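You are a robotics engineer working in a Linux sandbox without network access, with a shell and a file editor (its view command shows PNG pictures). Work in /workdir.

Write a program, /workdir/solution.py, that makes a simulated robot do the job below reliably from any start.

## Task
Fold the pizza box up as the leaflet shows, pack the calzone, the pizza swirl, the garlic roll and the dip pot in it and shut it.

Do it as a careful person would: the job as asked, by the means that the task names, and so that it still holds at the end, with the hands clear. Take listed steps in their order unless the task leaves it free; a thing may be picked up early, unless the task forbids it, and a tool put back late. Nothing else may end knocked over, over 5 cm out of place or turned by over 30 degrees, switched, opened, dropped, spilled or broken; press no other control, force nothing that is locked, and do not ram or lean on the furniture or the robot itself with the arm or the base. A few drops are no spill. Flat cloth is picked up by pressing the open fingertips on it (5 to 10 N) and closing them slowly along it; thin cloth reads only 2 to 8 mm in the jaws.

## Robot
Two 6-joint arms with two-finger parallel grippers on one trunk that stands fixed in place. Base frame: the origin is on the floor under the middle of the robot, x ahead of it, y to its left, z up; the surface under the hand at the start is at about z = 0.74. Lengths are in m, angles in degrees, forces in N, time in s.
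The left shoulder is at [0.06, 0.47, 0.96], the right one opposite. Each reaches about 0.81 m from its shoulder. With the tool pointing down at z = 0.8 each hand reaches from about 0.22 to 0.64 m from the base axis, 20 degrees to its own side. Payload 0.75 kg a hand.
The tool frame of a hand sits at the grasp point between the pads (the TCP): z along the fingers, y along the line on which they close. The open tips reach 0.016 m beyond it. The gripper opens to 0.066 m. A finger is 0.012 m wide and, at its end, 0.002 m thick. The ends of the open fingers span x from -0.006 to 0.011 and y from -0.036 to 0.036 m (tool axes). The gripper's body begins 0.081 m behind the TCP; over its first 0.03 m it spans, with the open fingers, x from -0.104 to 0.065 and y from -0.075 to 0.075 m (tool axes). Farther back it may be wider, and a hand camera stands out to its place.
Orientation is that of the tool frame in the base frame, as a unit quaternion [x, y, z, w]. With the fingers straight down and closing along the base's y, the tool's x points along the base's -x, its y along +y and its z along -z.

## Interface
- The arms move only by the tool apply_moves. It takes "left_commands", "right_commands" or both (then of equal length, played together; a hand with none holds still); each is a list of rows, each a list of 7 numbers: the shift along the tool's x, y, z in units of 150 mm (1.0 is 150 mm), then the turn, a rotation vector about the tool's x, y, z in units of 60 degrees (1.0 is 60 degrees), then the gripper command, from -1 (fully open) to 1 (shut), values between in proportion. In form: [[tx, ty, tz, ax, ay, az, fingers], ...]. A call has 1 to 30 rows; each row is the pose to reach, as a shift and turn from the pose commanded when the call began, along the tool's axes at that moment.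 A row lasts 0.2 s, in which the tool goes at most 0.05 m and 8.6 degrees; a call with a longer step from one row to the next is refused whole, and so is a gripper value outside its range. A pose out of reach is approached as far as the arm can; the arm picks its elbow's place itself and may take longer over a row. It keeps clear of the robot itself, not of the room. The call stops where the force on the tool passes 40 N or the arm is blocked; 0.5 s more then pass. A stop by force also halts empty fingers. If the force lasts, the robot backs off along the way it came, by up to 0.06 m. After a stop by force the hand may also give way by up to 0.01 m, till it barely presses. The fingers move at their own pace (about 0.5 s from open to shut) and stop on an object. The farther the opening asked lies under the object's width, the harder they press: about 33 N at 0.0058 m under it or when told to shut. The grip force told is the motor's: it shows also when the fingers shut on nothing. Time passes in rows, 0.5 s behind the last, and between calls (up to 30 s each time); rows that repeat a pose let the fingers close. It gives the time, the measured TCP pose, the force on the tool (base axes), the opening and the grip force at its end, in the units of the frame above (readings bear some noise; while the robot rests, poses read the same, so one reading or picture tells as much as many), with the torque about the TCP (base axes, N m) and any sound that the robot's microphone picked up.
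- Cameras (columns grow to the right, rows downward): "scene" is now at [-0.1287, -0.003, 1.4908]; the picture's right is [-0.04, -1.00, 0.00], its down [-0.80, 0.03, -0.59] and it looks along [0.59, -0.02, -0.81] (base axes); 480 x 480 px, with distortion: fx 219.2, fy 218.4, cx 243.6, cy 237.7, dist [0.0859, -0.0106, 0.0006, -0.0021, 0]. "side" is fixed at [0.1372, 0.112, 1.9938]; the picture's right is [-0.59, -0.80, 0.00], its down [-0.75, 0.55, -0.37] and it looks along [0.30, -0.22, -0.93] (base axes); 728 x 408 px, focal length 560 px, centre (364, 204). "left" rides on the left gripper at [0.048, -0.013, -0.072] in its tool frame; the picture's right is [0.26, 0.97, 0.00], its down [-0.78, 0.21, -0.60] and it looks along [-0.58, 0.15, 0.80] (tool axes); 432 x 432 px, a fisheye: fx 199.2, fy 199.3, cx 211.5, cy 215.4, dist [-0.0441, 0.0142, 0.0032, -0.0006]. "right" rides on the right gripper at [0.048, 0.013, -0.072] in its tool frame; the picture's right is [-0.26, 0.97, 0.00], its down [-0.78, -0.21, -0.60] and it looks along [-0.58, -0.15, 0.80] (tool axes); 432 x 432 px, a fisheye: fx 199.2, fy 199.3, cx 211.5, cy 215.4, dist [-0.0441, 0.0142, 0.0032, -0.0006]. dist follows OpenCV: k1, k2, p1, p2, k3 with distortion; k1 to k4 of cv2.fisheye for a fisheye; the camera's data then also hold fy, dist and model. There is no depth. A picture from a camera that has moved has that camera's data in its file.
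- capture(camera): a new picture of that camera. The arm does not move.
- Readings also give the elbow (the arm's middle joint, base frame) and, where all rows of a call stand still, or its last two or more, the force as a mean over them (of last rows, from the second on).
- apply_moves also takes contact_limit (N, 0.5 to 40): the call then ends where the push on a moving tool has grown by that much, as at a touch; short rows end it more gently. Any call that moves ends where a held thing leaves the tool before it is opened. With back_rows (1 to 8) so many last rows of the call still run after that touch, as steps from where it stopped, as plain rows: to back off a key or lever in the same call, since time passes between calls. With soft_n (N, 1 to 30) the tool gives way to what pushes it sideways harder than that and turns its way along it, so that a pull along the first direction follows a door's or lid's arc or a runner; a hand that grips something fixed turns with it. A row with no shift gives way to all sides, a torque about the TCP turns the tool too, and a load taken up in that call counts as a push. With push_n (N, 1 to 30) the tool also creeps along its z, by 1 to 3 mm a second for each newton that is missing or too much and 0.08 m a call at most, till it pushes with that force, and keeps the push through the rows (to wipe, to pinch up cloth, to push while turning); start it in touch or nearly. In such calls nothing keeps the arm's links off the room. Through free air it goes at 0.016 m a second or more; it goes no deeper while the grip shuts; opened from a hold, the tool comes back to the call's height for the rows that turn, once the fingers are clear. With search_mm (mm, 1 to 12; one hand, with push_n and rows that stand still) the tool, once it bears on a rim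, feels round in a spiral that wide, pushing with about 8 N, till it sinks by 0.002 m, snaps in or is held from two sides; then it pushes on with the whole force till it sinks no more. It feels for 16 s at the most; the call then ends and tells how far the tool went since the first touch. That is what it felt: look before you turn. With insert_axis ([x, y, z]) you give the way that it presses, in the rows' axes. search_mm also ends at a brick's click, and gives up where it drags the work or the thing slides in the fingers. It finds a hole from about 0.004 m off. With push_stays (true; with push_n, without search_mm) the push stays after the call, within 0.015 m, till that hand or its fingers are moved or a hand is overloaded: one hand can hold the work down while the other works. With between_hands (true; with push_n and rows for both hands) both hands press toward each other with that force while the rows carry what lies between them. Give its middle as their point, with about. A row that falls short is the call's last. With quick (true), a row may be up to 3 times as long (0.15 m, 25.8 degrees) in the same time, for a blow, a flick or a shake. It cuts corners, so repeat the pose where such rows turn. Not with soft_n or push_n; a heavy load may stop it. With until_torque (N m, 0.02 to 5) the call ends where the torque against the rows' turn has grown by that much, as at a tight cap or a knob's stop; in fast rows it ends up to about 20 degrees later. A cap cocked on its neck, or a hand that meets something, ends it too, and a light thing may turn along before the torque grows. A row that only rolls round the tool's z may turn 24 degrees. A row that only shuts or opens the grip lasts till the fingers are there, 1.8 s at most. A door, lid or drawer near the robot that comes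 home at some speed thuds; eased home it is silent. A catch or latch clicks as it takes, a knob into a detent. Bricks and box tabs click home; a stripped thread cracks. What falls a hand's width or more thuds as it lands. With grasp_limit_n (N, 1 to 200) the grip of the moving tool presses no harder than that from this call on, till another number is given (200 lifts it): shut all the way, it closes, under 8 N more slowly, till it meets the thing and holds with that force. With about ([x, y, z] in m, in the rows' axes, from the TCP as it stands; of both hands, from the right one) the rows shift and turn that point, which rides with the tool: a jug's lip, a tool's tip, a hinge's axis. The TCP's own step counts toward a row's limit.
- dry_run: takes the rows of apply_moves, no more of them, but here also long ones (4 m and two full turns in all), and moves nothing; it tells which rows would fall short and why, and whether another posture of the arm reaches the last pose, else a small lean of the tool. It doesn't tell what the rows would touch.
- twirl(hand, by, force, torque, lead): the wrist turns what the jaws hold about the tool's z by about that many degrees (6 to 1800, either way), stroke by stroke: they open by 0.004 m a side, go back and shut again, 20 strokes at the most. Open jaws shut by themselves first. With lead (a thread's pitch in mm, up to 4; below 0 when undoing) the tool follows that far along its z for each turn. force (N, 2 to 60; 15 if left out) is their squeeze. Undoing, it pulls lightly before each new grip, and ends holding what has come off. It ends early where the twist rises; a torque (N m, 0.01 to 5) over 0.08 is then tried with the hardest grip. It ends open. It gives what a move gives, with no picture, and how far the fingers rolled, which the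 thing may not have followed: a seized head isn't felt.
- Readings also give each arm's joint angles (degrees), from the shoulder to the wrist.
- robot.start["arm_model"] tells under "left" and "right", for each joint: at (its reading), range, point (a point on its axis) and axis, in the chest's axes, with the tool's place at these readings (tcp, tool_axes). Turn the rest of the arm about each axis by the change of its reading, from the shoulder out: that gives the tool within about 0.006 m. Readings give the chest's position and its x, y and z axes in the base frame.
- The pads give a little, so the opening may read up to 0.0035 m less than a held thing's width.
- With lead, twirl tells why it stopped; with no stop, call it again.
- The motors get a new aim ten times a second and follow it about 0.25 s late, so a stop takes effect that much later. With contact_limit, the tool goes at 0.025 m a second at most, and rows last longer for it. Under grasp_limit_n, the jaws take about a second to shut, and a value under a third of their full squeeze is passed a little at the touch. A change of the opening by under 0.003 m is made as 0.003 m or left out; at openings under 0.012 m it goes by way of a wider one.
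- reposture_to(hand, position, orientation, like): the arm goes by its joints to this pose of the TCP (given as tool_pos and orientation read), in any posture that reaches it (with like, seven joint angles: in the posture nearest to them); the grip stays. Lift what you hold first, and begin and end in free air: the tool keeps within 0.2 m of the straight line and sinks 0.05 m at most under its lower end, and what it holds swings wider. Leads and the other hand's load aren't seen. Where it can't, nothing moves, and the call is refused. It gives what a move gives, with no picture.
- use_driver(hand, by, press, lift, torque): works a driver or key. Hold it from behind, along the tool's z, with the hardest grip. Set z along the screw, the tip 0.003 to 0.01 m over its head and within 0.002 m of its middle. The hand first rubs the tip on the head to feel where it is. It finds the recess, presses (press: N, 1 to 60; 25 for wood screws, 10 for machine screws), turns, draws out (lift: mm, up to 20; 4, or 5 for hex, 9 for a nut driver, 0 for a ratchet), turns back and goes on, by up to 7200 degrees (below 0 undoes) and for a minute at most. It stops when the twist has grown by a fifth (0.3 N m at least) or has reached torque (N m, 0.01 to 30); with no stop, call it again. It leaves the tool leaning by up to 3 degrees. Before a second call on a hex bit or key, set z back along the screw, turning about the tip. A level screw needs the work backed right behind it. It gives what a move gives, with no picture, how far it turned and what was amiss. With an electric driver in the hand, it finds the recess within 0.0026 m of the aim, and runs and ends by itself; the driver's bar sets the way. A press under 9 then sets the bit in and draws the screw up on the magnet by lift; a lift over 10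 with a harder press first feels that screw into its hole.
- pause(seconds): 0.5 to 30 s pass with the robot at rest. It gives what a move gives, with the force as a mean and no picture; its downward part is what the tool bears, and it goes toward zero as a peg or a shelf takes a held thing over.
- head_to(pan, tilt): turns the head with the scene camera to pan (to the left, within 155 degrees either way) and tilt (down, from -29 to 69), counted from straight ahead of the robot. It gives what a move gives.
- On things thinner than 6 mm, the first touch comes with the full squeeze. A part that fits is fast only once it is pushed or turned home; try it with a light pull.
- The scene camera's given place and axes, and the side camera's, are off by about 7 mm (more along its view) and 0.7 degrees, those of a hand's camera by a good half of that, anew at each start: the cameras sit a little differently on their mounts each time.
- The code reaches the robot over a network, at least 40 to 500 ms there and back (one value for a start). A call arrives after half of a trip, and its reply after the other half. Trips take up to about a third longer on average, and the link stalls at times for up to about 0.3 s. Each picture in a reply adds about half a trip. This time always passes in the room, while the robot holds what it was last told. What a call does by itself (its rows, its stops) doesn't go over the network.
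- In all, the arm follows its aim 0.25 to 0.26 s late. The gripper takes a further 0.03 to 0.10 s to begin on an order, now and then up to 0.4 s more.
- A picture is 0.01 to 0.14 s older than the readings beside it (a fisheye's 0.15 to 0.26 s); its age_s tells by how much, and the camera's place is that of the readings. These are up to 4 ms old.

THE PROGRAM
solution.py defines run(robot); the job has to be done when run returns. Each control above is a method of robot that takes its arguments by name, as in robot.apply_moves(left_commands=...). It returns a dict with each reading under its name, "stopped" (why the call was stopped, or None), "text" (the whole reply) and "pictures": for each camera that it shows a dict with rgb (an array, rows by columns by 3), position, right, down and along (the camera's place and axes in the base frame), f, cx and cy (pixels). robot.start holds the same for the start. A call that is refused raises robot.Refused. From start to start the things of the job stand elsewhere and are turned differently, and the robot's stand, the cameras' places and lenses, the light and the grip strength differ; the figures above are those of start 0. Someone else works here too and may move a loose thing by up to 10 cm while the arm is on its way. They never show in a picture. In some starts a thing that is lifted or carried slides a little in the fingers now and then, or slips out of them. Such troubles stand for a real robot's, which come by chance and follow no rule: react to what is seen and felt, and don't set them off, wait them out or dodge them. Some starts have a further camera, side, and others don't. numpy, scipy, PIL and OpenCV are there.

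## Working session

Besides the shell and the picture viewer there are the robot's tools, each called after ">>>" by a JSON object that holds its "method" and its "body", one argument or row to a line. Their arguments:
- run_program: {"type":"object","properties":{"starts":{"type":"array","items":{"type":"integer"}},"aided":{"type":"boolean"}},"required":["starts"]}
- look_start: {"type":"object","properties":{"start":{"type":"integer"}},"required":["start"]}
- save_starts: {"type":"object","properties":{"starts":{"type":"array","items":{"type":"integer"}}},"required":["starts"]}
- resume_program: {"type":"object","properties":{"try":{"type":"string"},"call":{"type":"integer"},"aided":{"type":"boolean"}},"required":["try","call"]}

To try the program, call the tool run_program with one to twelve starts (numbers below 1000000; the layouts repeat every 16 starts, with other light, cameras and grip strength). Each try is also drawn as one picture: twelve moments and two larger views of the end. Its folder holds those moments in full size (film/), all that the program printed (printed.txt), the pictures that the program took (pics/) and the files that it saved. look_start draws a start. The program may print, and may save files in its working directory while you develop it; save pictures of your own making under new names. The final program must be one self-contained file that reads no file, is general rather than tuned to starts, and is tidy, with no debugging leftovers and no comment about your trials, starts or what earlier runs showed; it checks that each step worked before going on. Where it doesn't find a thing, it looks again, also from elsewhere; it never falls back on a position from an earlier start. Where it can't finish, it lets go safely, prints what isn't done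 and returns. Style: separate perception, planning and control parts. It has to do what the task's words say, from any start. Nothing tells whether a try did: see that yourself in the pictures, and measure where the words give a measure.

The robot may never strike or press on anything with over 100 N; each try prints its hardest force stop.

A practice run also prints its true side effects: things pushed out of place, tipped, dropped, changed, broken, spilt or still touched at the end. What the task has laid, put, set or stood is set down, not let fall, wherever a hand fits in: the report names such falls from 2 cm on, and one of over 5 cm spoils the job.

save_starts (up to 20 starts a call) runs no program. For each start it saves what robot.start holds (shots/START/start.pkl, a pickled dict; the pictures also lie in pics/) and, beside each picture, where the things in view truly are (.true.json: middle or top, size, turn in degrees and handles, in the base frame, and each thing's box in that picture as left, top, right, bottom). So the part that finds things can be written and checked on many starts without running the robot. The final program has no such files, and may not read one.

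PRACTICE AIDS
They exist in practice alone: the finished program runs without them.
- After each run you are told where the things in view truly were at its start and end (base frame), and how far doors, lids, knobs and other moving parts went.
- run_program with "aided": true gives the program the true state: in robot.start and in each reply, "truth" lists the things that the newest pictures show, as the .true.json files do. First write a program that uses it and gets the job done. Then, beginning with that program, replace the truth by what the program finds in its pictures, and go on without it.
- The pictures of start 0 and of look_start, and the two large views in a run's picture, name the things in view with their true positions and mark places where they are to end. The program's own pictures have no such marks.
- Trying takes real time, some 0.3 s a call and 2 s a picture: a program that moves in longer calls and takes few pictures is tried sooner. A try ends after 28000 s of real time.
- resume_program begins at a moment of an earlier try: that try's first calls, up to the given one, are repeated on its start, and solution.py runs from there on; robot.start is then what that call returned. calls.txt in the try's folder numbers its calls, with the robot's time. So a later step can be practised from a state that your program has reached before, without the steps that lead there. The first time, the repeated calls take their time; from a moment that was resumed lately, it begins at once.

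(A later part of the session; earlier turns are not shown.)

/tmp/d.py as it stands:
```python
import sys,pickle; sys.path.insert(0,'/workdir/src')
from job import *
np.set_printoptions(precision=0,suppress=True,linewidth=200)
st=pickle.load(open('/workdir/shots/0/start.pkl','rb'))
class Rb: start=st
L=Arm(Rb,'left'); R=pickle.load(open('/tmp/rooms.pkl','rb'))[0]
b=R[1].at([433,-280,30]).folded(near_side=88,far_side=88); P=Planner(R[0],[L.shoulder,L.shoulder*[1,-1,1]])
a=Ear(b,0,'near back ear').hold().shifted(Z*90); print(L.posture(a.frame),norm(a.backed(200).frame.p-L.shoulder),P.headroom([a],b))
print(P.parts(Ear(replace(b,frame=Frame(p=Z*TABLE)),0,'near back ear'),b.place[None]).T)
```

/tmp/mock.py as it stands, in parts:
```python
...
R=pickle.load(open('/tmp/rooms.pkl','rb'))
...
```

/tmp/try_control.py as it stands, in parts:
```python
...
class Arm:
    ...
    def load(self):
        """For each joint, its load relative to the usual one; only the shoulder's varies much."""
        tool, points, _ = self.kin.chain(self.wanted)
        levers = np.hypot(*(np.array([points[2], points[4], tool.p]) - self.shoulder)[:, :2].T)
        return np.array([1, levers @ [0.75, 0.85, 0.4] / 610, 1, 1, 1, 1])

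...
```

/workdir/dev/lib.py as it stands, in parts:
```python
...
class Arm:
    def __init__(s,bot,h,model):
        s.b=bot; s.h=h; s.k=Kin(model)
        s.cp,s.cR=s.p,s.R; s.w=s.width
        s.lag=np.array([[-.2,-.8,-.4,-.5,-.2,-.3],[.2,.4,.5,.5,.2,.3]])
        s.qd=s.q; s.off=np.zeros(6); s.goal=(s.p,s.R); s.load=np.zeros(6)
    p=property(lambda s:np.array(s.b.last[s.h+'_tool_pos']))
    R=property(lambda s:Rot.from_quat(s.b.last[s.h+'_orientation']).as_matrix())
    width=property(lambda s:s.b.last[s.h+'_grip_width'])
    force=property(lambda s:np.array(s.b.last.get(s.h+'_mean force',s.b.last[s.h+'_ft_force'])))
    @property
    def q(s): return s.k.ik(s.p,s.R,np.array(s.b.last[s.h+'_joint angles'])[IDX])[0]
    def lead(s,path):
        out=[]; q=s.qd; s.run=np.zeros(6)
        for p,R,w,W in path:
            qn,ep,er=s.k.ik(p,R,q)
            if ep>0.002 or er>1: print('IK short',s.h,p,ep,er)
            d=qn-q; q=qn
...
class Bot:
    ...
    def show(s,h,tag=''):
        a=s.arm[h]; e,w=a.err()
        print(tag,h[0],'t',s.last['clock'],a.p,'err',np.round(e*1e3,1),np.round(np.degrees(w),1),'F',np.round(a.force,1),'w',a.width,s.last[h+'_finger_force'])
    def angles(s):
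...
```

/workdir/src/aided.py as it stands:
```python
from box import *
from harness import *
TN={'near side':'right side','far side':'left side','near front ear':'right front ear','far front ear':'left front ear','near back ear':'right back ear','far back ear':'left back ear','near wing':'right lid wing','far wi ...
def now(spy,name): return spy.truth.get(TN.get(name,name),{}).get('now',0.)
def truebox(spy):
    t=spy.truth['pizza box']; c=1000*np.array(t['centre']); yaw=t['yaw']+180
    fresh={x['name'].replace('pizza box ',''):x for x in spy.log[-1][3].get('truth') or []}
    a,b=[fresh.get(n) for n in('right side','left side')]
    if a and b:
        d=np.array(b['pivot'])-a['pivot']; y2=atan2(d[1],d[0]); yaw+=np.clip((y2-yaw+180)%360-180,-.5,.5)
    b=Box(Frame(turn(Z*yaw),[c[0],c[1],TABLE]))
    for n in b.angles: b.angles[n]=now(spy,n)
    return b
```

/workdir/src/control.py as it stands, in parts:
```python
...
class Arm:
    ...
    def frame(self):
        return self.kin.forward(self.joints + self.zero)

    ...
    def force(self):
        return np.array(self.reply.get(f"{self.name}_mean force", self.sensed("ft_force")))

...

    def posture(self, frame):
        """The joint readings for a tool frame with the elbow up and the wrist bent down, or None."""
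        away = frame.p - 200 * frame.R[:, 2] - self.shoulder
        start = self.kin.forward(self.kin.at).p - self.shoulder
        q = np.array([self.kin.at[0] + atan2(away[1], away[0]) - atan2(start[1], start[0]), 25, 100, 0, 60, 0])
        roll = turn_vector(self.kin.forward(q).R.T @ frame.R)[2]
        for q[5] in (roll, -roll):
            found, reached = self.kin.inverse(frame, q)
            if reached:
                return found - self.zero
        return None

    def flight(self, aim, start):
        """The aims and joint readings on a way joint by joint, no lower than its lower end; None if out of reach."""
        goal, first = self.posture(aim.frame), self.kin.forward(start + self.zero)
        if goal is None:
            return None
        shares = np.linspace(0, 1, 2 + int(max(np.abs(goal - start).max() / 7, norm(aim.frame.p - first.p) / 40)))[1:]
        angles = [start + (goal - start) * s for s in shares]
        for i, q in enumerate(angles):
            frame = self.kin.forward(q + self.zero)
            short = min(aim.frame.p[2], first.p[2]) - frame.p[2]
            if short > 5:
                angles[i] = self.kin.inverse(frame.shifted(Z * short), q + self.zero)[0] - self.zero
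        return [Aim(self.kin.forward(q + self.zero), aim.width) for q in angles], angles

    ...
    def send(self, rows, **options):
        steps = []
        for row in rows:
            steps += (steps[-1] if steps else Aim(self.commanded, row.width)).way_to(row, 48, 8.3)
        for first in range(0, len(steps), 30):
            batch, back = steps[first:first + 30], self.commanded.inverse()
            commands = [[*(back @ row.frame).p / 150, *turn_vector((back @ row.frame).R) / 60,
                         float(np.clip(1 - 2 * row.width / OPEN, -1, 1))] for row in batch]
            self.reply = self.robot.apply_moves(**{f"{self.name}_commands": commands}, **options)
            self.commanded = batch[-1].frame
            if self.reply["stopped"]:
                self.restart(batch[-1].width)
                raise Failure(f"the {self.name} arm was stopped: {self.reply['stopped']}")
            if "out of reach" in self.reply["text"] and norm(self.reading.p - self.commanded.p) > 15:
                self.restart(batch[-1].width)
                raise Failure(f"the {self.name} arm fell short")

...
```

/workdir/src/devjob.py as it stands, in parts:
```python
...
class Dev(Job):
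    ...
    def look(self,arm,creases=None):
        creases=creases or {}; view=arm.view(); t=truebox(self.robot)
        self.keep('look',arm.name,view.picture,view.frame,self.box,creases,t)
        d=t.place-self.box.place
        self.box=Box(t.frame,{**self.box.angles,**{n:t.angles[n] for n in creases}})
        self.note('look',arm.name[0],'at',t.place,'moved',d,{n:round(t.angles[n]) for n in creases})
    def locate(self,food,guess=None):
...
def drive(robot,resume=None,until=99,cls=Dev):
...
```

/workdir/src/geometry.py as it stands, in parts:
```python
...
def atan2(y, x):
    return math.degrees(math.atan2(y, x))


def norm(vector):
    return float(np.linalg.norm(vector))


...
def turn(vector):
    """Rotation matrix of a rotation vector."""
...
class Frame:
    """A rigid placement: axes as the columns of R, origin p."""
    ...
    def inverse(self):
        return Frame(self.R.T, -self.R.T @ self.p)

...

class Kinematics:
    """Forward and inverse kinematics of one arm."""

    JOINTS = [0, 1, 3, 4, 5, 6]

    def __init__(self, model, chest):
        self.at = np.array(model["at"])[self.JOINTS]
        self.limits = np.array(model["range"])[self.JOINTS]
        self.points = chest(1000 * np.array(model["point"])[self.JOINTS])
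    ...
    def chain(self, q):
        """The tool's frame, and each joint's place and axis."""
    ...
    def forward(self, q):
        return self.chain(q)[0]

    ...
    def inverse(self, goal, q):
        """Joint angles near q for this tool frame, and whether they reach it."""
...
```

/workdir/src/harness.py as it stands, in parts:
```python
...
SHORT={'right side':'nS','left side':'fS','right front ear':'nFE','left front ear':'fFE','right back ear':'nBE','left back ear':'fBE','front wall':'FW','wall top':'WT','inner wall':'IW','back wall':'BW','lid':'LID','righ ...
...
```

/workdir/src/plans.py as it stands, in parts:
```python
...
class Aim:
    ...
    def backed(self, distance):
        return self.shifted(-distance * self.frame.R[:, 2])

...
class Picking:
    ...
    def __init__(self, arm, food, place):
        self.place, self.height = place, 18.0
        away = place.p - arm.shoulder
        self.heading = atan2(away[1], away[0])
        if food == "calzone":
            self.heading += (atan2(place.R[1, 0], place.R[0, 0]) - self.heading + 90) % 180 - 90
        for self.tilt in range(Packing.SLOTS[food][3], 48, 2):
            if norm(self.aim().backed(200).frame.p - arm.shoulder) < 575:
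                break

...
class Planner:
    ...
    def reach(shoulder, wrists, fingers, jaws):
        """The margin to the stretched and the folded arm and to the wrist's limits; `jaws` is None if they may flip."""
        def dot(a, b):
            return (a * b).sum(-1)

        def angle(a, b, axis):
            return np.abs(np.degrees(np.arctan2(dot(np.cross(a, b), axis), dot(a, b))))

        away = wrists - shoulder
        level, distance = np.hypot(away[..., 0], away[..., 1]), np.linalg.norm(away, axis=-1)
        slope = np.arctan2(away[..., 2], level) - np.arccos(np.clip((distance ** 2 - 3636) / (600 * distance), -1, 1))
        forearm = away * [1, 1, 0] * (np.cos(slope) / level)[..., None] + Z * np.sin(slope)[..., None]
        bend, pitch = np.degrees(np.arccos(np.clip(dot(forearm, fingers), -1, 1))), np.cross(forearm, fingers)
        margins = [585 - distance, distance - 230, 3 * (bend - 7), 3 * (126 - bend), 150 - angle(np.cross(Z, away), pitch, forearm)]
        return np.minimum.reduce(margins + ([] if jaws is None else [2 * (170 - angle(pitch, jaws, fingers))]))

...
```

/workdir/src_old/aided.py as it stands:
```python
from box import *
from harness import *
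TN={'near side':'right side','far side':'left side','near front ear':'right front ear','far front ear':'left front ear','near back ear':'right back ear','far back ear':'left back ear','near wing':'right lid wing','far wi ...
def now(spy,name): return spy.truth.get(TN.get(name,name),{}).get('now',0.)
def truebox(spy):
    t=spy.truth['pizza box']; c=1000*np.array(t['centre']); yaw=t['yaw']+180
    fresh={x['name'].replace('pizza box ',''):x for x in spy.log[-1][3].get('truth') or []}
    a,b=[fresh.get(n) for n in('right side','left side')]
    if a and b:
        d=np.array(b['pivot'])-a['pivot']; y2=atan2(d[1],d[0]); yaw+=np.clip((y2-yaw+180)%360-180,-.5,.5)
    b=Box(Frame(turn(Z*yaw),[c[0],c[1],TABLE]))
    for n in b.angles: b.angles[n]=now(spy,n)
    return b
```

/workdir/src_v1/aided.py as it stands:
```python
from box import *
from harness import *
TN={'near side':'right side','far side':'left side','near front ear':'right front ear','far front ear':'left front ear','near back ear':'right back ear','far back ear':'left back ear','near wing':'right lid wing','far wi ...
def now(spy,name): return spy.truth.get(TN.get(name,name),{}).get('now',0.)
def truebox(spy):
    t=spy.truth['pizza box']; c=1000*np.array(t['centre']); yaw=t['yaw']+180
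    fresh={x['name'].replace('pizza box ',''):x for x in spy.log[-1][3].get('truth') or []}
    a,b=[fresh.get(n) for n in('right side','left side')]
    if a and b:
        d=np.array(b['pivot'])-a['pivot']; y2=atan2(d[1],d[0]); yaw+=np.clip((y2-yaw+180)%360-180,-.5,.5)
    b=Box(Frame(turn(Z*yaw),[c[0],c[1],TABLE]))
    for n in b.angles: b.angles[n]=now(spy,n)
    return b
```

```bash
cd /workdir; python - <<'E'
s=open('src/control.py').read()
a=s.index('    def posture(self'); b=s.index('    def flight(')
s=s[:a]+'''    def posture(self, frame):
        """The joint readings for a tool frame with the elbow up and the wrist bent down, or None."""
        away = frame(-WRIST * Z) - self.shoulder
        upper, forearm = np.degrees(link_slopes(away))
        q = np.array([atan2(away[1], away[0]) * self.kin.axes[0][2], 78.8 - upper, 11.2 + upper - forearm, 0, 0, 0])
        pitch = np.cross(self.kin.forward(q).R[:, 2], frame.R[:, 2])
        for joint, column, wanted in ((3, 1, pitch), (4, 2, frame.R[:, 2]), (5, 1, frame.R[:, 1])):
            tool, _, axes = self.kin.chain(q)
            q[joint] = atan2(np.cross(tool.R[:, column], wanted) @ axes[joint], tool.R[:, column] @ wanted)
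        q, reached = self.kin.inverse(frame, q)
        return q - self.zero if reached else None

'''+s[b:]
open('src/control.py','w').write(s)
s=open('src/geometry.py').read()
s=s.replace('''class Kinematics:''','''UPPER_ARM, FOREARM, WRIST = 306.0, 300.0, 200.0


def link_slopes(away):
    """The slopes in radians of the upper arm and the forearm, for wrists at these offsets from the shoulder."""
    distance = np.linalg.norm(away, axis=-1)
    return [np.arcsin(away[..., 2] / distance)
            + sign * np.arccos(np.clip((distance ** 2 + own ** 2 - other ** 2) / (2 * own * distance), -1, 1))
            for sign, own, other in ((1, UPPER_ARM, FOREARM), (-1, FOREARM, UPPER_ARM))]


class Kinematics:''')
open('src/geometry.py','w').write(s)
s=open('src/plans.py').read()
s=s.replace("        slope = np.arctan2(away[..., 2], level) - np.arccos(np.clip((distance ** 2 - 3636) / (600 * distance), -1, 1))\n","        slope = link_slopes(away)[1]\n").replace("backed(200)","backed(WRIST)")
open('src/plans.py','w').write(s)
E
python /tmp/d.py; (python /tmp/mock.py 0 1 2 3 4 5 6 7 > /tmp/a.txt &  python /tmp/mock.py 8 9 10 11 12 13 14 15 > /tmp/b.txt; wait; cat /tmp/a.txt /tmp/b.txt)
```

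```text
[58. 49. 58.  1. 45. -3.] 556.067782723082 [45.]
[[ 34.  59.  31.  32. 135.  93.]]
0 calls 639 sim 1305 looks 52 moves Le Ea Ea Le Li Pa Cl  cpu 10
1 calls 609 sim 1238 looks 50 moves Ea Le Li Pa Cl  cpu 8
2 calls 597 sim 1207 looks 49 moves Ea Le Li Pa  cpu 8
3 calls 625 sim 1267 looks 51 moves Ea Ha Le Li Pa Cl  cpu 11
4 calls 637 sim 1279 looks 52 moves Le Ea Ea Ha Le Li Pa  cpu 9
5 calls 597 sim 1230 looks 49 moves Ea Li Pa Cl  cpu 9
6 calls 625 sim 1263 looks 51 moves Ea Ea Ha Le Li Pa  cpu 9
7 calls 596 sim 1218 looks 49 moves Ea Li Pa Cl  cpu 8
8 calls 636 sim 1298 looks 52 moves Le Ea Ha Le Li Pa Cl  cpu 12
9 calls 585 sim 1198 looks 48 moves Ea Li Pa  cpu 8
10 calls 671 sim 1349 looks 55 moves Le Le Ea Ea Ha Le Le Li Pa Cl  cpu 14
11 calls 657 sim 1343 looks 54 moves Le Le Ea Ea Ha Le Li Pa Cl  cpu 10
12 calls 638 sim 1285 looks 52 moves Ea Ea Ha Le Li Pa Cl  cpu 12
13 calls 625 sim 1273 looks 51 moves Le Ea Ha Le Li Pa  cpu 13
14 calls 623 sim 1254 looks 51 moves Ea Ea Ha Le Li Pa  cpu 8
15 calls 653 sim 1329 looks 53 moves Le Ea Ea Ha Le Li Pa Cl  cpu 12
```

```bash
cd /workdir; cat > solution.py <<'E'
import sys; sys.path.insert(0,'/workdir/src')
from devjob import *
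def run(robot): drive(robot)
E
```

```text
(no output)
```

>>> {"method": "run_program", "body": {
  "starts": [9,10,0],
  "aided": true
}}

```text
start 9: the program ran to its end; ended at 259 s after 161 calls; force stops 1, the hardest at 40 N; side effects: pizza box left side is still touched; picture: runs/052_start9/film.png
truly, at the start (base frame, m): pizza box middle [0.403, -0.21, 0.741], turned 172.0 degrees; calzone middle [0.349, 0.12, 0.762], turned -84.0 degrees; pizza box inside top [0.403, -0.211, 0.743], turned 172.0 degrees; pizza swirl middle [0.429, 0.12, 0.76], turned -50.0 degrees; garlic roll middle [0.509, 0.121, 0.762], turned -90.0 degrees; dip pot middle [0.587, 0.122, 0.762], turned -80.0 degrees; cooling board middle [0.469, 0.121, 0.745], turned -90.0 degrees; folded class t-shirt middle [0.426, 0.323, 0.791], turned -90.0 degrees; pizza box right front ear middle [0.307, -0.072, 0.741], turned to -0.0 degrees (shut 90.0, open 0.0); folded class t-shirt middle [0.428, 0.33, 0.771], turned -89.0 degrees; pizza box right side middle [0.289, -0.193, 0.741], turned to 0.0 degrees (shut 90.0, open 0.0); pizza box inner wall middle [0.429, -0.036, 0.741], turned to 0.0 degrees (shut 90.0, open 0.0); folded class t-shirt middle [0.416, 0.324, 0.75], turned -91.0 degrees; pizza box wall top middle [0.425, -0.063, 0.741], turned to -0.0 degrees (shut 90.0, open 0.0); pizza box front wall middle [0.421, -0.09, 0.741], turned to -0.0 degrees (shut 90.0, open 0.0); pizza box right back ear middle [0.272, -0.312, 0.741], turned to 0.0 degrees (shut 90.0, open 0.0)
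truly, at the end (base frame, m): pizza box middle [0.371, -0.177, 0.743], turned 160.0 degrees; calzone middle [0.349, 0.12, 0.762], turned -84.0 degrees; pizza box inside top [0.371, -0.178, 0.744], turned 160.0 degrees; pizza swirl middle [0.429, 0.12, 0.76], turned -50.0 degrees; garlic roll middle [0.509, 0.121, 0.762], turned -90.0 degrees; dip pot middle [0.587, 0.122, 0.762], turned -80.0 degrees; pizza box left side middle [0.458, -0.207, 0.768], turned to 88.6 degrees (shut 90.0, open 0.0); pizza box left back ear middle [0.418, -0.321, 0.768], turned to 0.1 degrees (shut 90.0, open 0.0); pizza box left front ear middle [0.499, -0.092, 0.768], turned to -0.0 degrees (shut 90.0, open 0.0); pizza box back wall middle [0.331, -0.29, 0.743], turned to 0.1 degrees (shut 90.0, open 0.0); pizza box front wall middle [0.412, -0.063, 0.743], turned to 0.2 degrees (shut 90.0, open 0.0); pizza box wall top middle [0.421, -0.037, 0.743], turned to 0.0 degrees (shut 90.0, open 0.0); pizza box inner wall middle [0.43, -0.012, 0.743], turned to 0.0 degrees (shut 90.0, open 0.0); pizza box right side middle [0.262, -0.138, 0.742], turned to 0.6 degrees (shut 90.0, open 0.0); pizza box right back ear middle [0.222, -0.251, 0.742], turned to 0.0 degrees (shut 90.0, open 0.0); pizza box left lid wing middle [0.391, -0.438, 0.744], turned to 0.0 degrees (shut 90.0, open 0.0)
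truly, parts that move: pizza box right front ear turns from 90 (shut) to 0 (open) degrees: -0 at the start, -0 to -0 on the way, 0 at the end; pizza box right side turns from 90 (shut) to 0 (open) degrees: 0 at the start, 0 to 0.6 on the way, 0.6 at the end; pizza box inner wall turns from 90 (shut) to 0 (open) degrees: 0 at the start, 0 to 0 on the way, 0 at the end; pizza box wall top turns from 90 (shut) to 0 (open) degrees: -0 at the start, -0 to -0 on the way, 0 at the end; pizza box front wall turns from 90 (shut) to 0 (open) degrees: -0 at the start, -0 to 0.2 on the way, 0.2 at the end; pizza box right back ear turns from 90 (shut) to 0 (open) degrees: 0 at the start, 0 to 0 on the way, 0 at the end; pizza box left front ear turns from 90 (shut) to 0 (open) degrees: -0 at the start, -0 to -0 on the way, -0 at the end; pizza box lid turns from 90 (shut) to 0 (open) degrees: 0 at the start, 0 to 0 on the way, 0 at the end
67 t122 survey the table  |  box 403 -210 741 yaw -8 tilt 0
STOP 118 stopped in row 2 (right hand): the force on the tool passed its limit at 40 N (the readings are from after the
FAIL fold up the far side 118 the right arm was stopped: stopped in row 2 (right hand): the force on the tool passed its limit at 40 N (the readings are from after the stop); the c ['fold_up:289', 'prise:282', 'lever:256']
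118 t194 state  | fS=16 box 392 -193 741 yaw -16 tilt 0
STOP 161 stopped in row 2 (right hand): the held thing left the tool; the commanded pose is now the measured one
FAIL fold up the far side 161 the right arm was stopped: stopped in row 2 (right hand): the held thing left the tool; the commanded pose is now the measured one ['fold_up:289', 'prise:282', 'lever:256']
161 t259 state  | fS=89 box 371 -177 743 yaw -20 tilt 1
wall 135

start 10: the program ran to its end; ended at 322 s after 214 calls; force stops 0; side effects: pizza box left side is still touched; picture: runs/052_start10/film.png
truly, at the start (base frame, m): pizza box middle [0.366, -0.258, 0.741], turned -176.0 degrees; calzone middle [0.264, 0.057, 0.762], turned -87.0 degrees; pizza box inside top [0.366, -0.259, 0.743], turned -176.0 degrees; pizza swirl middle [0.344, 0.053, 0.76], turned -53.0 degrees; garlic roll middle [0.424, 0.05, 0.762], turned -93.0 degrees; dip pot middle [0.501, 0.046, 0.762], turned -83.0 degrees; pizza box left side middle [0.482, -0.25, 0.741], turned to 0.0 degrees (shut 90.0, open 0.0); pizza box front wall middle [0.359, -0.137, 0.741], turned to -0.0 degrees (shut 90.0, open 0.0); cooling board middle [0.384, 0.052, 0.745], turned -93.0 degrees; pizza box right side middle [0.251, -0.265, 0.741], turned to 0.0 degrees (shut 90.0, open 0.0); pizza box back wall middle [0.374, -0.378, 0.741], turned to -0.0 degrees (shut 90.0, open 0.0); pizza box leaflet middle [0.614, -0.323, 0.873], turned -85.0 degrees; pizza box wall top middle [0.357, -0.11, 0.741], turned to -0.0 degrees (shut 90.0, open 0.0); pizza box inner wall middle [0.355, -0.083, 0.741], turned to 0.0 degrees (shut 90.0, open 0.0); pizza box left front ear middle [0.474, -0.128, 0.741], turned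 to -0.0 degrees (shut 90.0, open 0.0); pizza box right front ear middle [0.243, -0.143, 0.741], turned to -0.0 degrees (shut 90.0, open 0.0)
truly, at the end (base frame, m): pizza box middle [0.249, -0.35, 0.741], turned 177.0 degrees; calzone middle [0.264, 0.057, 0.762], turned -87.0 degrees; pizza box inside top [0.249, -0.352, 0.743], turned 177.0 degrees; pizza swirl middle [0.344, 0.053, 0.76], turned -53.0 degrees; garlic roll middle [0.424, 0.05, 0.762], turned -93.0 degrees; dip pot middle [0.501, 0.046, 0.762], turned -83.0 degrees; pizza box left side middle [0.361, -0.356, 0.753], turned to 28.1 degrees (shut 90.0, open 0.0); pizza box left front ear middle [0.367, -0.233, 0.753], turned to 0.0 degrees (shut 90.0, open 0.0); pizza box left back ear middle [0.355, -0.476, 0.753], turned to 0.2 degrees (shut 90.0, open 0.0); pizza box front wall middle [0.254, -0.23, 0.742], turned to 0.0 degrees (shut 90.0, open 0.0); pizza box back wall middle [0.243, -0.471, 0.742], turned to 0.0 degrees (shut 90.0, open 0.0); pizza box wall top middle [0.256, -0.202, 0.742], turned to 0.0 degrees (shut 90.0, open 0.0); pizza box inner wall middle [0.257, -0.175, 0.742], turned to 0.0 degrees (shut 90.0, open 0.0); pizza box leaflet middle [0.614, -0.323, 0.873], turned -85.0 degrees; pizza box right side middle [0.133, -0.345, 0.742], turned to 0.3 degrees (shut 90.0, open 0.0); pizza box left lid wing middle [0.343, -0.595, 0.742], turned to 0.2 degrees (shut 90.0, open 0.0)
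truly, parts that move: pizza box left side turns from 90 (shut) to 0 (open) degrees: 0 at the start, 0 to 90.9 on the way, 28.1 at the end; pizza box front wall turns from 90 (shut) to 0 (open) degrees: -0 at the start, -0 to 0.1 on the way, 0 at the end; pizza box right side turns from 90 (shut) to 0 (open) degrees: 0 at the start, 0 to 0.3 on the way, 0.3 at the end; pizza box back wall turns from 90 (shut) to 0 (open) degrees: -0 at the start, -0 to 0.2 on the way, 0 at the end; pizza box wall top turns from 90 (shut) to 0 (open) degrees: -0 at the start, -0 to -0 on the way, 0 at the end; pizza box inner wall turns from 90 (shut) to 0 (open) degrees: 0 at the start, 0 to 0 on the way, 0 at the end; pizza box left front ear turns from 90 (shut) to 0 (open) degrees: -0 at the start, -0 to -0 on the way, 0 at the end; pizza box right front ear turns from 90 (shut) to 0 (open) degrees: -0 at the start, -0 to 0.1 on the way, 0.1 at the end
68 t116 survey the table  |  box 366 -258 741 yaw 4 tilt 0
FAIL fold up the far side 144 the right arm cannot reach [ 441. -340.  776.] ['fold_up:289', 'prise:282', 'lever:257']
144 t223 state  | fS=22 box 327 -348 741 yaw 3 tilt 0
STOP 214 stopped in row 9 (right hand): the held thing left the tool; the commanded pose is now the measured one
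FAIL fold up the far side 214 the right arm was stopped: stopped in row 9 (right hand): the held thing left the tool; the commanded pose is now the measured one ['fold_up:292', 'overfold:270', 'move:130']
214 t322 state  | fS=28 box 249 -350 741 yaw -3 tilt 0
wall 164

start 0: the program ran to its end; ended at 1636 s after 744 calls; force stops 1, the hardest at 40 N; side effects: none; picture: runs/052_start0/film.png
truly, at the start (base frame, m): pizza box middle [0.423, -0.202, 0.741], turned -170.0 degrees; calzone middle [0.406, 0.088, 0.762], turned -84.0 degrees; pizza box inside top [0.424, -0.204, 0.743], turned -170.0 degrees; pizza swirl middle [0.486, 0.088, 0.76], turned -50.0 degrees; garlic roll middle [0.566, 0.088, 0.762], turned -90.0 degrees; dip pot middle [0.644, 0.089, 0.762], turned -80.0 degrees; pizza box right side middle [0.309, -0.221, 0.741], turned to 0.0 degrees (shut 90.0, open 0.0); pizza box right back ear middle [0.33, -0.34, 0.741], turned to 0.0 degrees (shut 90.0, open 0.0); pizza box right front ear middle [0.289, -0.101, 0.741], turned to -0.0 degrees (shut 90.0, open 0.0); pizza box back wall middle [0.444, -0.321, 0.741], turned to -0.0 degrees (shut 90.0, open 0.0); pizza box front wall middle [0.403, -0.083, 0.741], turned to -0.0 degrees (shut 90.0, open 0.0); pizza box wall top middle [0.399, -0.056, 0.741], turned to -0.0 degrees (shut 90.0, open 0.0); pizza box left side middle [0.538, -0.183, 0.741], turned to 0.0 degrees (shut 90.0, open 0.0); pizza box inner wall middle [0.394, -0.03, 0.741], turned to 0.0 degrees (shut 90.0, open 0.0); pizza box left back ear middle [0.557, -0.302, 0.741], turned to 0.0 degrees (shut 90.0, open 0.0); pizza box left front ear middle [0.517, -0.062, 0.741], turned to -0.0 degrees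 (shut 90.0, open 0.0)
truly, at the end (base frame, m): pizza box middle [0.36, -0.12, 0.742], turned -177.0 degrees; calzone middle [0.403, 0.105, 0.762], turned -85.0 degrees; pizza box inside top [0.36, -0.122, 0.743], turned -177.0 degrees; pizza swirl middle [0.486, 0.088, 0.76], turned -50.0 degrees; garlic roll middle [0.566, 0.088, 0.762], turned -90.0 degrees; dip pot middle [0.644, 0.089, 0.762], turned -80.0 degrees; pizza box right back ear middle [0.3, -0.219, 0.765], turned to 83.9 degrees (shut 90.0, open 0.0); pizza box right side middle [0.269, -0.124, 0.766], turned to 91.9 degrees (shut 90.0, open 0.0); pizza box inner wall middle [0.354, -0.001, 0.8], turned to 29.6 degrees (shut 90.0, open 0.0); pizza box back wall middle [0.365, -0.24, 0.742], turned to -0.0 degrees (shut 90.0, open 0.0); pizza box wall top middle [0.353, 0.012, 0.777], turned to 53.3 degrees (shut 90.0, open 0.0); pizza box right front ear middle [0.294, -0.029, 0.765], turned to 88.5 degrees (shut 90.0, open 0.0); pizza box front wall middle [0.354, -0.005, 0.758], turned to 41.5 degrees (shut 90.0, open 0.0); pizza box left front ear middle [0.418, -0.026, 0.766], turned to 94.2 degrees (shut 90.0, open 0.0); pizza box left back ear middle [0.429, -0.212, 0.766], turned to 84.8 degrees (shut 90.0, open 0.0); pizza box right lid wing middle [0.265, -0.364, 0.742], turned to 0.0 degrees (shut 90.0, open 0.0)
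truly, parts that move: pizza box right side turns from 90 (shut) to 0 (open) degrees: 0 at the start, 0 to 154.9 on the way, 91.9 at the end; pizza box right back ear turns from 90 (shut) to 0 (open) degrees: 0 at the start, -54.9 to 160 on the way, 83.9 at the end; pizza box right front ear turns from 90 (shut) to 0 (open) degrees: -0 at the start, -54.4 to 161.7 on the way, 88.5 at the end; pizza box back wall turns from 90 (shut) to 0 (open) degrees: -0 at the start, -2 to 0.6 on the way, -0 at the end; pizza box front wall turns from 90 (shut) to 0 (open) degrees: -0 at the start, -1 to 90.9 on the way, 41.5 at the end; pizza box wall top turns from 90 (shut) to 0 (open) degrees: -0 at the start, -0.1 to 94.7 on the way, 53.3 at the end; pizza box left side turns from 90 (shut) to 0 (open) degrees: 0 at the start, 0 to 147.9 on the way, 88.9 at the end; pizza box inner wall turns from 90 (shut) to 0 (open) degrees: 0 at the start, 0 to 68.7 on the way, 29.6 at the end
67 t140 survey the table  |  box 423 -202 741 yaw 10 tilt 0
FAIL fold up the far side 168 the right hand does not hold the card ['fold_up:292', 'overfold:266', 'pinch:191']
168 t318 state  | fS=43 box 342 -200 741 yaw 5 tilt 0
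216 t439 fold up the far side  | nFE=1 FW=1 fS=88 fBE=-13 fFE=-13 box 385 -217 742 yaw 3 tilt 0
STOP 255 stopped in row 1 (right hand): the force on the tool passed its limit at 40 N (the readings are from after the
FAIL fold up the near side 255 the right arm was stopped: stopped in row 1 (right hand): the force on the tool passed its limit at 40 N (the readings are from after the stop); the c ['fold_up:289', 'prise:282', 'lever:256']
255 t504 state  | nS=17 box 466 -216 741 yaw 5 tilt 0
320 t657 fold up the near side  | nS=90 nBE=-29 nFE=-29 box 468 -235 742 yaw 6 tilt 0
360 t750 turn in the near back ear  | nS=91 nBE=84 box 415 -287 742 yaw 26 tilt 0
380 t802 turn in the far back ear  | fS=89 fBE=85 box 415 -287 742 yaw 26 tilt 0
399 t851 turn in the near front ear  | nS=90 nFE=83 box 413 -287 742 yaw 25 tilt 0
440 t944 turn in the far front ear  | fFE=83 box 398 -293 742 yaw 5 tilt 0
FAIL lock the front wall 569 the front wall does not lock ['roll_front:378']
569 t1249 state  | nFE=87 FW=47 WT=53 fS=90 IW=30 fFE=87 box 359 -125 741 yaw 2 tilt 0
FAIL lock the front wall 744 the front wall does not lock ['roll_front:378']
744 t1636 state  | nS=92 nFE=88 FW=42 fS=89 fFE=94 box 360 -120 742 yaw 3 tilt 0
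wall 912
```

```bash
cd /workdir; cat > dev/log.py <<'E'
import sys,pickle; sys.path.insert(0,'/workdir/src')
from harness import *
run,a,b=sys.argv[1],int(sys.argv[2]),int(sys.argv[3]); keys=sys.argv[4].split(',') if len(sys.argv)>4 else None
log=pickle.load(open(f'/workdir/runs/{run}/log.pkl','rb')); T={}; last={}
for c,n,k,r in log:
    for t in r.get('truth') or []: T[SHORT.get(t['name'].replace('pizza box ',''),t['name'])]=t
    if not a<=c<=b or n=='capture':continue
    h='left' if 'left_commands' in k else 'right' if 'right_commands' in k else None
    s=''
    if h:
        p=1000*np.array(r[h+'_tool_pos']); s='%s%d %d,%d,%d F%s w%.0f/%.0f'%(h[0],len(k[h+'_commands']),p[0],p[1],p[2]-740,','.join('%.0f'%v for v in r.get(h+'_mean force',r[h+'_ft_force'])),1000*r[h+'_grip_width'],r[h+'_finger_force'])
    else: s=n+str(k.get('seconds',''))
    cur={q:round(t['now']) for q,t in T.items() if 'now' in t and (not keys or q in keys)}; t=T['pizza box']; cur['box']='%d,%d,%d,y%d,t%d'%(*[round(1000*v) for v in t['centre']],(t['yaw']+360)%360-180,t['tilt'])
    print(c,s,*['%s=%s'%(q,v) for q,v in cur.items() if last.get(q,0)!=v],'STOP' if r.get('stopped') else ''); last=cur
E
cat runs/052_start9/detail.txt | cut -c1-130; python dev/log.py 052_start9 72 118 fS
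```

```text
67 t122 done survey the table
71 t132 look r at [ 403.  -210.    -8.5] moved [ 1.  -1.4 -0.4] {'far side': 0, 'far front ear': 0, 'far back ear': 0, 'far wing':
95 t162 look r at [ 400.  -204.   -11.4] moved [-3.   6.  -2.9] {'far side': 3, 'far front ear': 0, 'far back ear': 0, 'far wing':
124 t205 look r at [ 391.  -193.   -16.2] moved [-9.  11.  -4.8] {'far side': 16, 'far front ear': 0, 'far back ear': 0, 'far wing
146 t236 look r at [ 382.  -185.   -19.1] moved [-9.  8. -3.] {'far side': 26, 'far front ear': 0, 'far back ear': 0, 'far wing': 
72 r5 514,-224,27 F-11,-6,3 w66/0 box=403,-210,741,y-8,t0 
73 r2 516,-224,29 F-8,-3,0 w66/0 
74 r2 516,-225,29 F14,8,-5 w66/0 
75 r2 515,-225,23 F-0,-0,3 w66/0 
76 r2 512,-226,21 F-6,-2,3 w66/0 
77 r2 516,-225,23 F-7,-5,0 w66/0 
78 r6 517,-225,15 F-8,-4,20 w66/0 
79 r6 516,-225,15 F2,-3,25 w58/12 box=407,-210,741,y-8,t0 
80 r3 515,-225,17 F13,3,15 w57/12 fS=3 box=407,-209,741,y-8,t0 
81 r2 514,-224,18 F13,3,16 w57/12 fS=6 box=406,-209,741,y-8,t0 
82 r2 513,-224,19 F14,2,16 w57/11 fS=8 box=406,-209,741,y-9,t0 
83 r2 511,-224,20 F14,2,18 w57/11 fS=11 box=404,-208,741,y-9,t0 
84 r2 510,-223,21 F13,1,19 w56/12 fS=13 box=404,-207,741,y-10,t0 
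85 r2 507,-223,23 F15,2,20 w56/11 fS=16 box=402,-206,741,y-10,t0 
86 r2 505,-223,24 F15,2,20 w56/10 fS=18 box=402,-205,741,y-11,t0 
87 r2 501,-222,24 F12,1,22 w50/0 fS=3 box=401,-204,741,y-11,t0 
88 r2 500,-223,25 F14,1,20 w50/0 
89 r2 499,-222,26 F14,2,23 w50/0 
90 r2 502,-220,29 F4,3,-5 w49/0 
91 r4 515,-225,33 F-10,-6,3 w64/0 box=400,-204,741,y-11,t0 
92 r2 520,-227,81 F-11,-6,2 w64/0 
93 r2 511,-225,118 F12,8,-3 w64/0 
94 pause0.5 
96 r5 509,-223,30 F-11,-5,3 w64/0 
97 r2 511,-224,32 F-12,-6,2 w64/0 
98 r2 512,-226,31 F6,4,-3 w64/0 
99 r2 512,-226,22 F-2,-1,3 w64/0 
100 r2 511,-224,22 F6,3,-3 w64/0 
101 r2 511,-225,22 F13,7,-5 w64/0 
102 r6 511,-226,16 F2,1,22 w64/0 
103 r6 509,-226,15 F9,1,25 w58/11 box=402,-204,741,y-11,t0 
104 r3 509,-225,17 F10,1,14 w58/12 fS=6 
105 r2 508,-225,18 F12,0,13 w58/12 fS=9 
106 r2 506,-225,19 F14,1,14 w58/10 fS=11 box=401,-203,741,y-12,t0 
107 r2 504,-224,21 F13,1,16 w58/12 fS=14 box=400,-202,741,y-12,t0 
108 r2 502,-224,22 F12,1,18 w58/11 fS=16 box=399,-201,741,y-13,t0 
109 r2 500,-223,23 F12,0,18 w58/11 fS=19 box=397,-199,741,y-14,t0 
110 r2 498,-223,24 F14,1,20 w57/12 fS=21 box=397,-198,741,y-14,t0 
111 r2 497,-222,25 F14,1,20 w57/11 fS=24 box=396,-198,741,y-14,t0 
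112 r2 495,-222,26 F10,-1,22 w56/12 fS=27 box=395,-196,741,y-15,t0 
113 r2 494,-221,27 F13,0,22 w56/10 fS=30 
114 r2 493,-220,28 F13,1,22 w55/12 fS=32 box=395,-195,741,y-16,t0 
115 r2 491,-219,29 F10,-0,21 w54/11 fS=34 box=394,-194,741,y-16,t0 
116 r2 490,-219,30 F12,1,23 w53/10 fS=37 
117 r2 490,-218,30 F13,1,24 w53/8 fS=39 
118 r2 491,-219,33 F-2,-2,-3 w61/0 fS=16 box=392,-193,741,y-16,t0 STOP
```

```bash
cd /workdir; sed -i "s/{n:round(t.angles\[n\]) for n in creases})/[round(t.angles[n]) for n in creases])/" src/devjob.py; short(){ sed -E "s/'[a-z ]+': //g; s/ +/ /g; s/\. / /g" $1 | cut -c1-110; }; short runs/052_start10/detail.txt; python dev/log.py 052_start10 140 144 fS;  python dev/log.py 052_start10 205 214 fS; short runs/052_start0/detail.txt | head -12; python dev/log.py 052_start0 160 168 fS
```

```text
68 t116 done survey the table
69 t116 station Lever [ 365.4 -262.4 2.8] -> [ 320 -387 2.8]
72 t127 look r at [ 366 -258 3.5] moved [0.6 4.4 0.7] {}
80 t141 look r at [ 332 -357 6.3] moved [12 30 3.5] {0, 0, 0, 0}
99 t164 look r at [ 333 -351 4.4] moved [ 1 6 -1.9] {0, 0, 0, 0}
121 t191 look r at [ 333 -349 3.4] moved [ 0 2 -0.9] {6, 0, 0, 0}
149 t235 look r at [ 325 -348 2.5] moved [-8 1 -0.9] {22, 0, 0, 0}
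172 t266 look r at [ 310 -344 1.3] moved [-15 4 -1.3] {32, 0, 0, 0}
190 t288 look r at [ 293 -346 2.2] moved [-17 -2 0.9] {44, 0, 0, 0}
190 t288 station Lever [ 293 -346 2.2] -> [ 320 -387 2.2]
193 t291 look r at [ 293 -346 2.2] moved [0 0 0.] {}
202 t304 look r at [ 324 -378 1.5] moved [ 4 9 -0.7] {44, 0, 0, 0}
140 r2 428,-334,29 F0,0,22 w55/9 fS=39 box=331,-347,741,y2,t0 
141 r2 426,-335,29 F-2,-4,16 w55/10 fS=42 
142 r2 424,-335,29 F6,-5,16 w54/9 fS=43 
143 r2 423,-335,29 F7,-8,27 w53/9 fS=46 
144 r2 423,-335,31 F1,-0,-4 w53/0 fS=22 box=327,-348,741,y3,t0 
205 r2 451,-352,63 F9,4,-4 w34/0 fS=44 box=324,-378,741,y1,t0 
206 r2 449,-350,65 F9,3,-5 w31/0 
207 r4 445,-361,36 F1,2,4 w31/0 
208 r2 445,-360,36 F-2,1,-4 w31/0 
209 r2 448,-359,39 F-2,-1,-4 w31/0 
210 r10 424,-360,47 F9,3,-4 w6/8 fS=56 box=309,-379,741,y1,t0 
211 r4 423,-360,46 F9,3,-5 w14/0 fS=46 box=305,-379,741,y2,t0 
212 r6 423,-360,47 F6,2,-0 w4/33 fS=48 box=302,-378,741,y2,t0 
213 r2 412,-343,51 F8,2,0 w4/33 fS=55 box=295,-353,741,y-2,t0 
214 r13 371,-344,34 F-1,-2,0 w0/23 fS=28 box=249,-350,741,y-3,t0 STOP
67 t140 done survey the table
71 t154 look r at [ 423 -202 9.5] moved [0.7 3.1 0.1] {0, 0, 0, 0}
97 t195 look r at [ 418 -198 6.6] moved [-5 4 -2.9] {12, 0, 0, 0}
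120 t235 look r at [ 405 -195 4.4] moved [-13 3 -2.2] {26, 0, 0, 0}
143 t276 look r at [ 384 -194 2.5] moved [-21 1 -1.9] {40, 0, 0, 0}
160 t303 look r at [ 362 -196 3.4] moved [-22 -2 0.9] {46, 0, 0, 0}
174 t333 look r at [ 342 -200 5.3] moved [-20 -4 1.9] {43, 0, 0, 0}
187 t356 station Lever [ 342 -200 5.3] -> [ 393 -226 5.3]
190 t360 look r at [ 325 -205 6.6] moved [-17 -5 1.2] {}
199 t377 look r at [ 384 -217 3.8] moved [-9 9 -1.6] {46, 0, 0, 0}
216 t439 look r at [ 385 -217 3.4] moved [ 1 0 -0.3] {88, -13, -13, 0}
216 t439 done fold up the far side
161 r1 468,-182,120 F10,7,-2 w66/0 fS=46 box=362,-196,742,y3,t0 
162 r4 486,-183,72 F-12,-6,1 w46/0 
163 r2 488,-182,72 F13,9,-3 w32/0 
164 r2 486,-184,72 F8,5,-3 w32/0 
165 r4 485,-184,43 F2,1,2 w32/0 
166 r2 482,-181,42 F11,7,-5 w32/0 
167 r2 483,-182,43 F11,7,-5 w32/0 
168 r10 460,-184,53 F8,4,-4 w0/24 fS=43 box=342,-200,741,y5,t0 
```

```bash
cd /workdir; python dev/log.py 052_start0 441 486 FW,WT,IW,nS,nFE,fFE
```

```text
441 l6 309,-104,95 F-0,2,-6 w0/25 nS=90 nFE=83 fFE=83 box=398,-293,742,y5,t0 
442 l21 330,487,299 F7,0,3 w66/0 
443 r21 301,-357,122 F6,2,-1 w66/0 
444 pause0.5 
446 r3 317,-371,80 F-6,1,1 w23/0 
447 r2 316,-373,79 F7,-0,-4 w23/0 
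448 r2 313,-373,79 F7,1,-4 w23/0 
449 r5 315,-359,45 F1,-1,5 w23/0 
450 r2 313,-360,43 F3,-1,-7 w23/0 
451 r2 312,-360,44 F-2,1,-6 w23/0 
452 r10 314,-359,45 F-7,-1,4 w2/33 box=400,-293,741,y5,t0 
453 r5 312,-361,138 F1,0,-7 w2/33 nS=65 box=388,-296,796,y5,t25 
454 r9 270,-182,138 F-5,-6,0 w2/33 nS=64 box=354,-126,794,y0,t25 
455 r2 268,-179,140 F-5,-4,-1 w2/33 nS=65 box=352,-123,796,y0,t25 
456 l13 310,179,136 F2,0,5 w0/26 box=352,-122,797,y-1,t25 
457 l10 315,84,75 F-4,10,4 w0/26 FW=-1 box=355,-126,796,y-2,t25 
458 l2 311,82,75 F1,8,-4 w0/26 FW=1 box=353,-127,794,y-1,t26 
459 l2 311,80,77 F6,8,-5 w0/26 nS=66 FW=3 WT=1 IW=1 box=353,-129,793,y0,t26 
460 r6 268,-185,87 F-1,-4,4 w2/33 nS=87 FW=15 WT=11 IW=10 box=356,-125,774,y3,t4 
461 l4 317,66,74 F-3,13,3 w0/25 nS=81 WT=13 IW=12 box=358,-131,762,y0,t10 
462 r8 272,-181,46 F-3,-4,14 w2/33 nS=91 nFE=87 FW=32 WT=10 IW=9 box=362,-122,743,y1,t1 
463 l30 312,-33,54 F-6,11,6 w43/1 nFE=95 FW=91 WT=92 IW=11 fFE=96 
464 l14 312,-30,41 F7,-13,6 w17/33 nS=90 nFE=90 FW=89 WT=95 IW=65 fFE=90 box=362,-122,742,y1,t0 
465 l5 312,-30,41 F6,-12,5 w17/33 WT=94 IW=66 box=363,-122,742,y1,t0 
466 pause6 WT=92 IW=69 
467 l5 312,-29,40 F-1,1,4 w30/0 FW=88 WT=89 IW=61 
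468 l4 305,-21,91 F-1,0,-5 w30/0 nS=92 nFE=89 FW=51 WT=54 IW=39 fFE=89 box=361,-119,745,y2,t3 
469 l4 332,-18,146 F7,-12,-2 w0/23 
470 l4 331,-19,75 F2,-4,5 w0/23 FW=47 WT=64 IW=44 
471 l2 332,-17,73 F0,-3,6 w0/24 FW=45 WT=66 IW=45 box=361,-119,744,y2,t2 
472 l2 333,-15,72 F1,-2,5 w0/23 nS=91 FW=44 box=361,-119,743,y2,t1 
473 l6 334,-10,60 F-1,-0,13 w0/23 nS=90 nFE=86 FW=32 WT=76 IW=50 fFE=88 box=361,-119,741,y1,t0 
474 l6 333,-13,142 F-1,1,-6 w0/23 nS=92 nFE=88 FW=44 WT=53 IW=39 box=361,-119,745,y1,t2 
475 r5 270,-180,42 F-1,-1,0 w24/0 box=361,-119,742,y2,t0 
476 r4 269,-200,101 F5,5,-4 w24/0 
477 l14 328,484,298 F7,-0,2 w66/0 
478 r2 253,-180,120 F0,-1,-6 w66/0 
479 pause0.5 
481 r3 273,-192,79 F0,2,5 w23/0 
482 r2 271,-194,78 F4,4,-4 w23/0 
483 r2 272,-194,80 F5,4,-5 w23/0 
484 r5 273,-180,45 F-4,-5,4 w23/0 
485 r2 270,-181,44 F-2,-4,2 w23/0 
486 r2 274,-180,45 F3,2,-4 w23/0 
```

```bash
cd /workdir; python - <<'E'
s=open('dev/log.py').read()
s=s.replace("T={}; last={}","T={}; last={}; C={}\ndef rd(r,h): return Frame(Rotation.from_quat(r[h+'_orientation']).as_matrix(),1000*np.array(r[h+'_tool_pos']))")
s=s.replace("    if not a<=c","""    for h in('left','right'):
        if h not in C: C[h]=rd(r,h)
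        if h+'_commands' in k: w=np.array(k[h+'_commands'][-1]); C[h]=rd(r,h) if r.get('stopped') else C[h]@Frame(turn(60*w[3:6]),150*w[:3])
    if not a<=c""")
s=s.replace("    else: s=n+","        s+=' c%d,%d,%d'%tuple(np.round(C[h].p-p))\n    else: s=n+")
open('dev/log.py','w').write(s)
E
python dev/log.py 052_start0 462 468 FW,WT,IW; python dev/log.py 052_start0 126 160 fS; python - <<'E'
import pickle
log=pickle.load(open('/workdir/runs/052_start0/log.pkl','rb'))
for c,n,k,r in log:
    if c==464: print(r['text'][:900])
E
```

```text
462 r8 272,-181,46 F-3,-4,14 w2/33 c-6,-4,-8 FW=32 WT=10 IW=9 box=362,-122,743,y1,t1 
463 l30 312,-33,54 F-6,11,6 w43/1 c-13,-9,9 FW=91 WT=92 IW=11 
464 l14 312,-30,41 F7,-13,6 w17/33 c-7,-3,8 FW=89 WT=95 IW=65 box=362,-122,742,y1,t0 
465 l5 312,-30,41 F6,-12,5 w17/33 c-7,-3,8 WT=94 IW=66 box=363,-122,742,y1,t0 
466 pause6 WT=92 IW=69 
467 l5 312,-29,40 F-1,1,4 w30/0 c-7,-4,9 FW=88 WT=89 IW=61 
468 l4 305,-21,91 F-1,0,-5 w30/0 c-1,-10,31 FW=51 WT=54 IW=39 box=361,-119,745,y2,t3 
126 r2 511,-180,25 F-2,-1,-4 w66/0 c3,3,11 fS=26 box=405,-195,741,y4,t0 
127 r6 513,-179,19 F-5,-2,20 w66/0 c-7,-9,-23 
128 r6 509,-179,18 F0,-2,27 w57/9 c-18,-4,-33 
129 r1 508,-180,19 F12,5,14 w56/9 c-20,-3,-22 fS=30 
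130 r2 504,-180,21 F13,5,16 w56/9 c-22,-3,-24 fS=34 box=404,-194,741,y4,t0 
131 r2 501,-181,23 F12,4,17 w55/9 c-25,-3,-27 fS=40 box=401,-193,741,y3,t0 
132 r2 498,-182,24 F14,4,18 w54/9 c-28,-4,-30 fS=44 box=400,-193,741,y2,t0 
133 r3 494,-182,26 F13,3,19 w52/9 c-29,-5,-31 fS=50 box=399,-192,741,y2,t0 
134 r2 491,-183,27 F11,2,18 w50/9 c-30,-6,-32 fS=56 box=398,-192,741,y1,t0 
135 r3 488,-183,28 F8,2,20 w48/9 c-30,-8,-33 fS=61 box=395,-192,741,y1,t0 
136 r2 485,-183,29 F13,4,20 w45/8 c-29,-10,-34 fS=67 
137 r2 482,-183,28 F9,3,19 w41/6 c-28,-9,-34 fS=76 box=394,-192,741,y1,t0 
138 r2 484,-182,31 F3,1,-5 w41/1 c2,1,7 fS=53 box=385,-194,742,y3,t0 
139 r5 500,-183,35 F-9,-6,2 w55/0 c2,-1,-1 fS=40 box=384,-194,741,y3,t0 
140 r3 506,-182,83 F-12,-6,1 w55/0 c2,-1,0 
141 r2 509,-180,120 F1,0,-4 w66/0 c5,-1,15 
142 pause0.5 
144 r4 488,-184,63 F3,0,4 w60/0 c-5,0,-4 
145 r2 487,-185,61 F-2,-2,3 w60/0 c-4,0,-3 
146 r2 486,-184,60 F5,4,-5 w60/0 c1,3,12 
147 r5 488,-183,26 F1,2,2 w60/0 c-5,-1,-5 
148 r2 487,-184,23 F8,6,-2 w60/0 c-1,1,5 
149 r2 486,-184,24 F-1,-1,-5 w60/0 c4,3,13 
150 r6 487,-182,18 F-5,-3,21 w60/3 c-6,-9,-21 
151 r6 482,-182,18 F-2,-3,28 w49/7 c-15,-3,-29 fS=45 box=385,-194,741,y3,t0 
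152 r1 476,-183,19 F3,-0,15 w38/4 c-16,-2,-18 fS=62 
153 r2 467,-183,20 F6,0,16 w22/3 c-18,-2,-20 fS=85 
154 r2 460,-184,20 F12,3,16 w20/5 c-26,-3,-23 fS=90 box=380,-194,741,y2,t0 
155 r1 463,-185,22 F9,5,-5 w20/1 c2,1,9 fS=71 box=366,-196,742,y3,t0 
156 r6 480,-185,29 F-9,-6,3 w50/0 c2,-1,-1 fS=46 box=362,-196,742,y3,t0 
157 r3 480,-184,83 F0,0,-6 w50/0 c6,0,13 
158 r1 488,-183,120 F0,1,-4 w66/0 c5,-2,13 
159 pause0.5 
clock: 1005.5
left_tool_pos: [0.3124, -0.0304, 0.781]
left_orientation: [0.026, 1.0, -0.007, 0.012]
left_ft_force: [6.7, -12.4, 5.2]
left_mean force: [6.55, -12.89, 5.5]
left_torque: [-0.08, 0.16, 0.2]
left_grip_width: 0.017
left_finger_force: 33.2
left_joint angles: [63.5, 53.5, 0.0, 58.0, -0.9, 67.1, 60.8]
left_elbow: [0.183, 0.2219, 1.0909]
right_tool_pos: [0.2726, -0.1811, 0.7859]
right_orientation: [0.699, -0.693, -0.12, -0.129]
right_ft_force: [-2.1, -3.9, 14.6]
right_mean force: [-2.44, -3.91, 14.7]
right_torque: [-0.03, 0.07, 0.0]
right_grip_width: 0.002
right_finger_force: 32.9
right_joint angles: [46.3, 17.4, 0.0, 130.9, 40.1, 20.9, -80.5]
right_elbow: [0.161, -0.364, 1.2291]
left joints allow a turn about the tool's z of: [230.0, -110.0]
chest position: [-0.0002, 0.0001, 0.96]
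chest axes: [[1.0, 0.0, 0.0002], [0.0, 1.0, 0.0], [-0.0002, 0.0, 1.0]]
head pan, tilt: [-11.9, 54.1]
```

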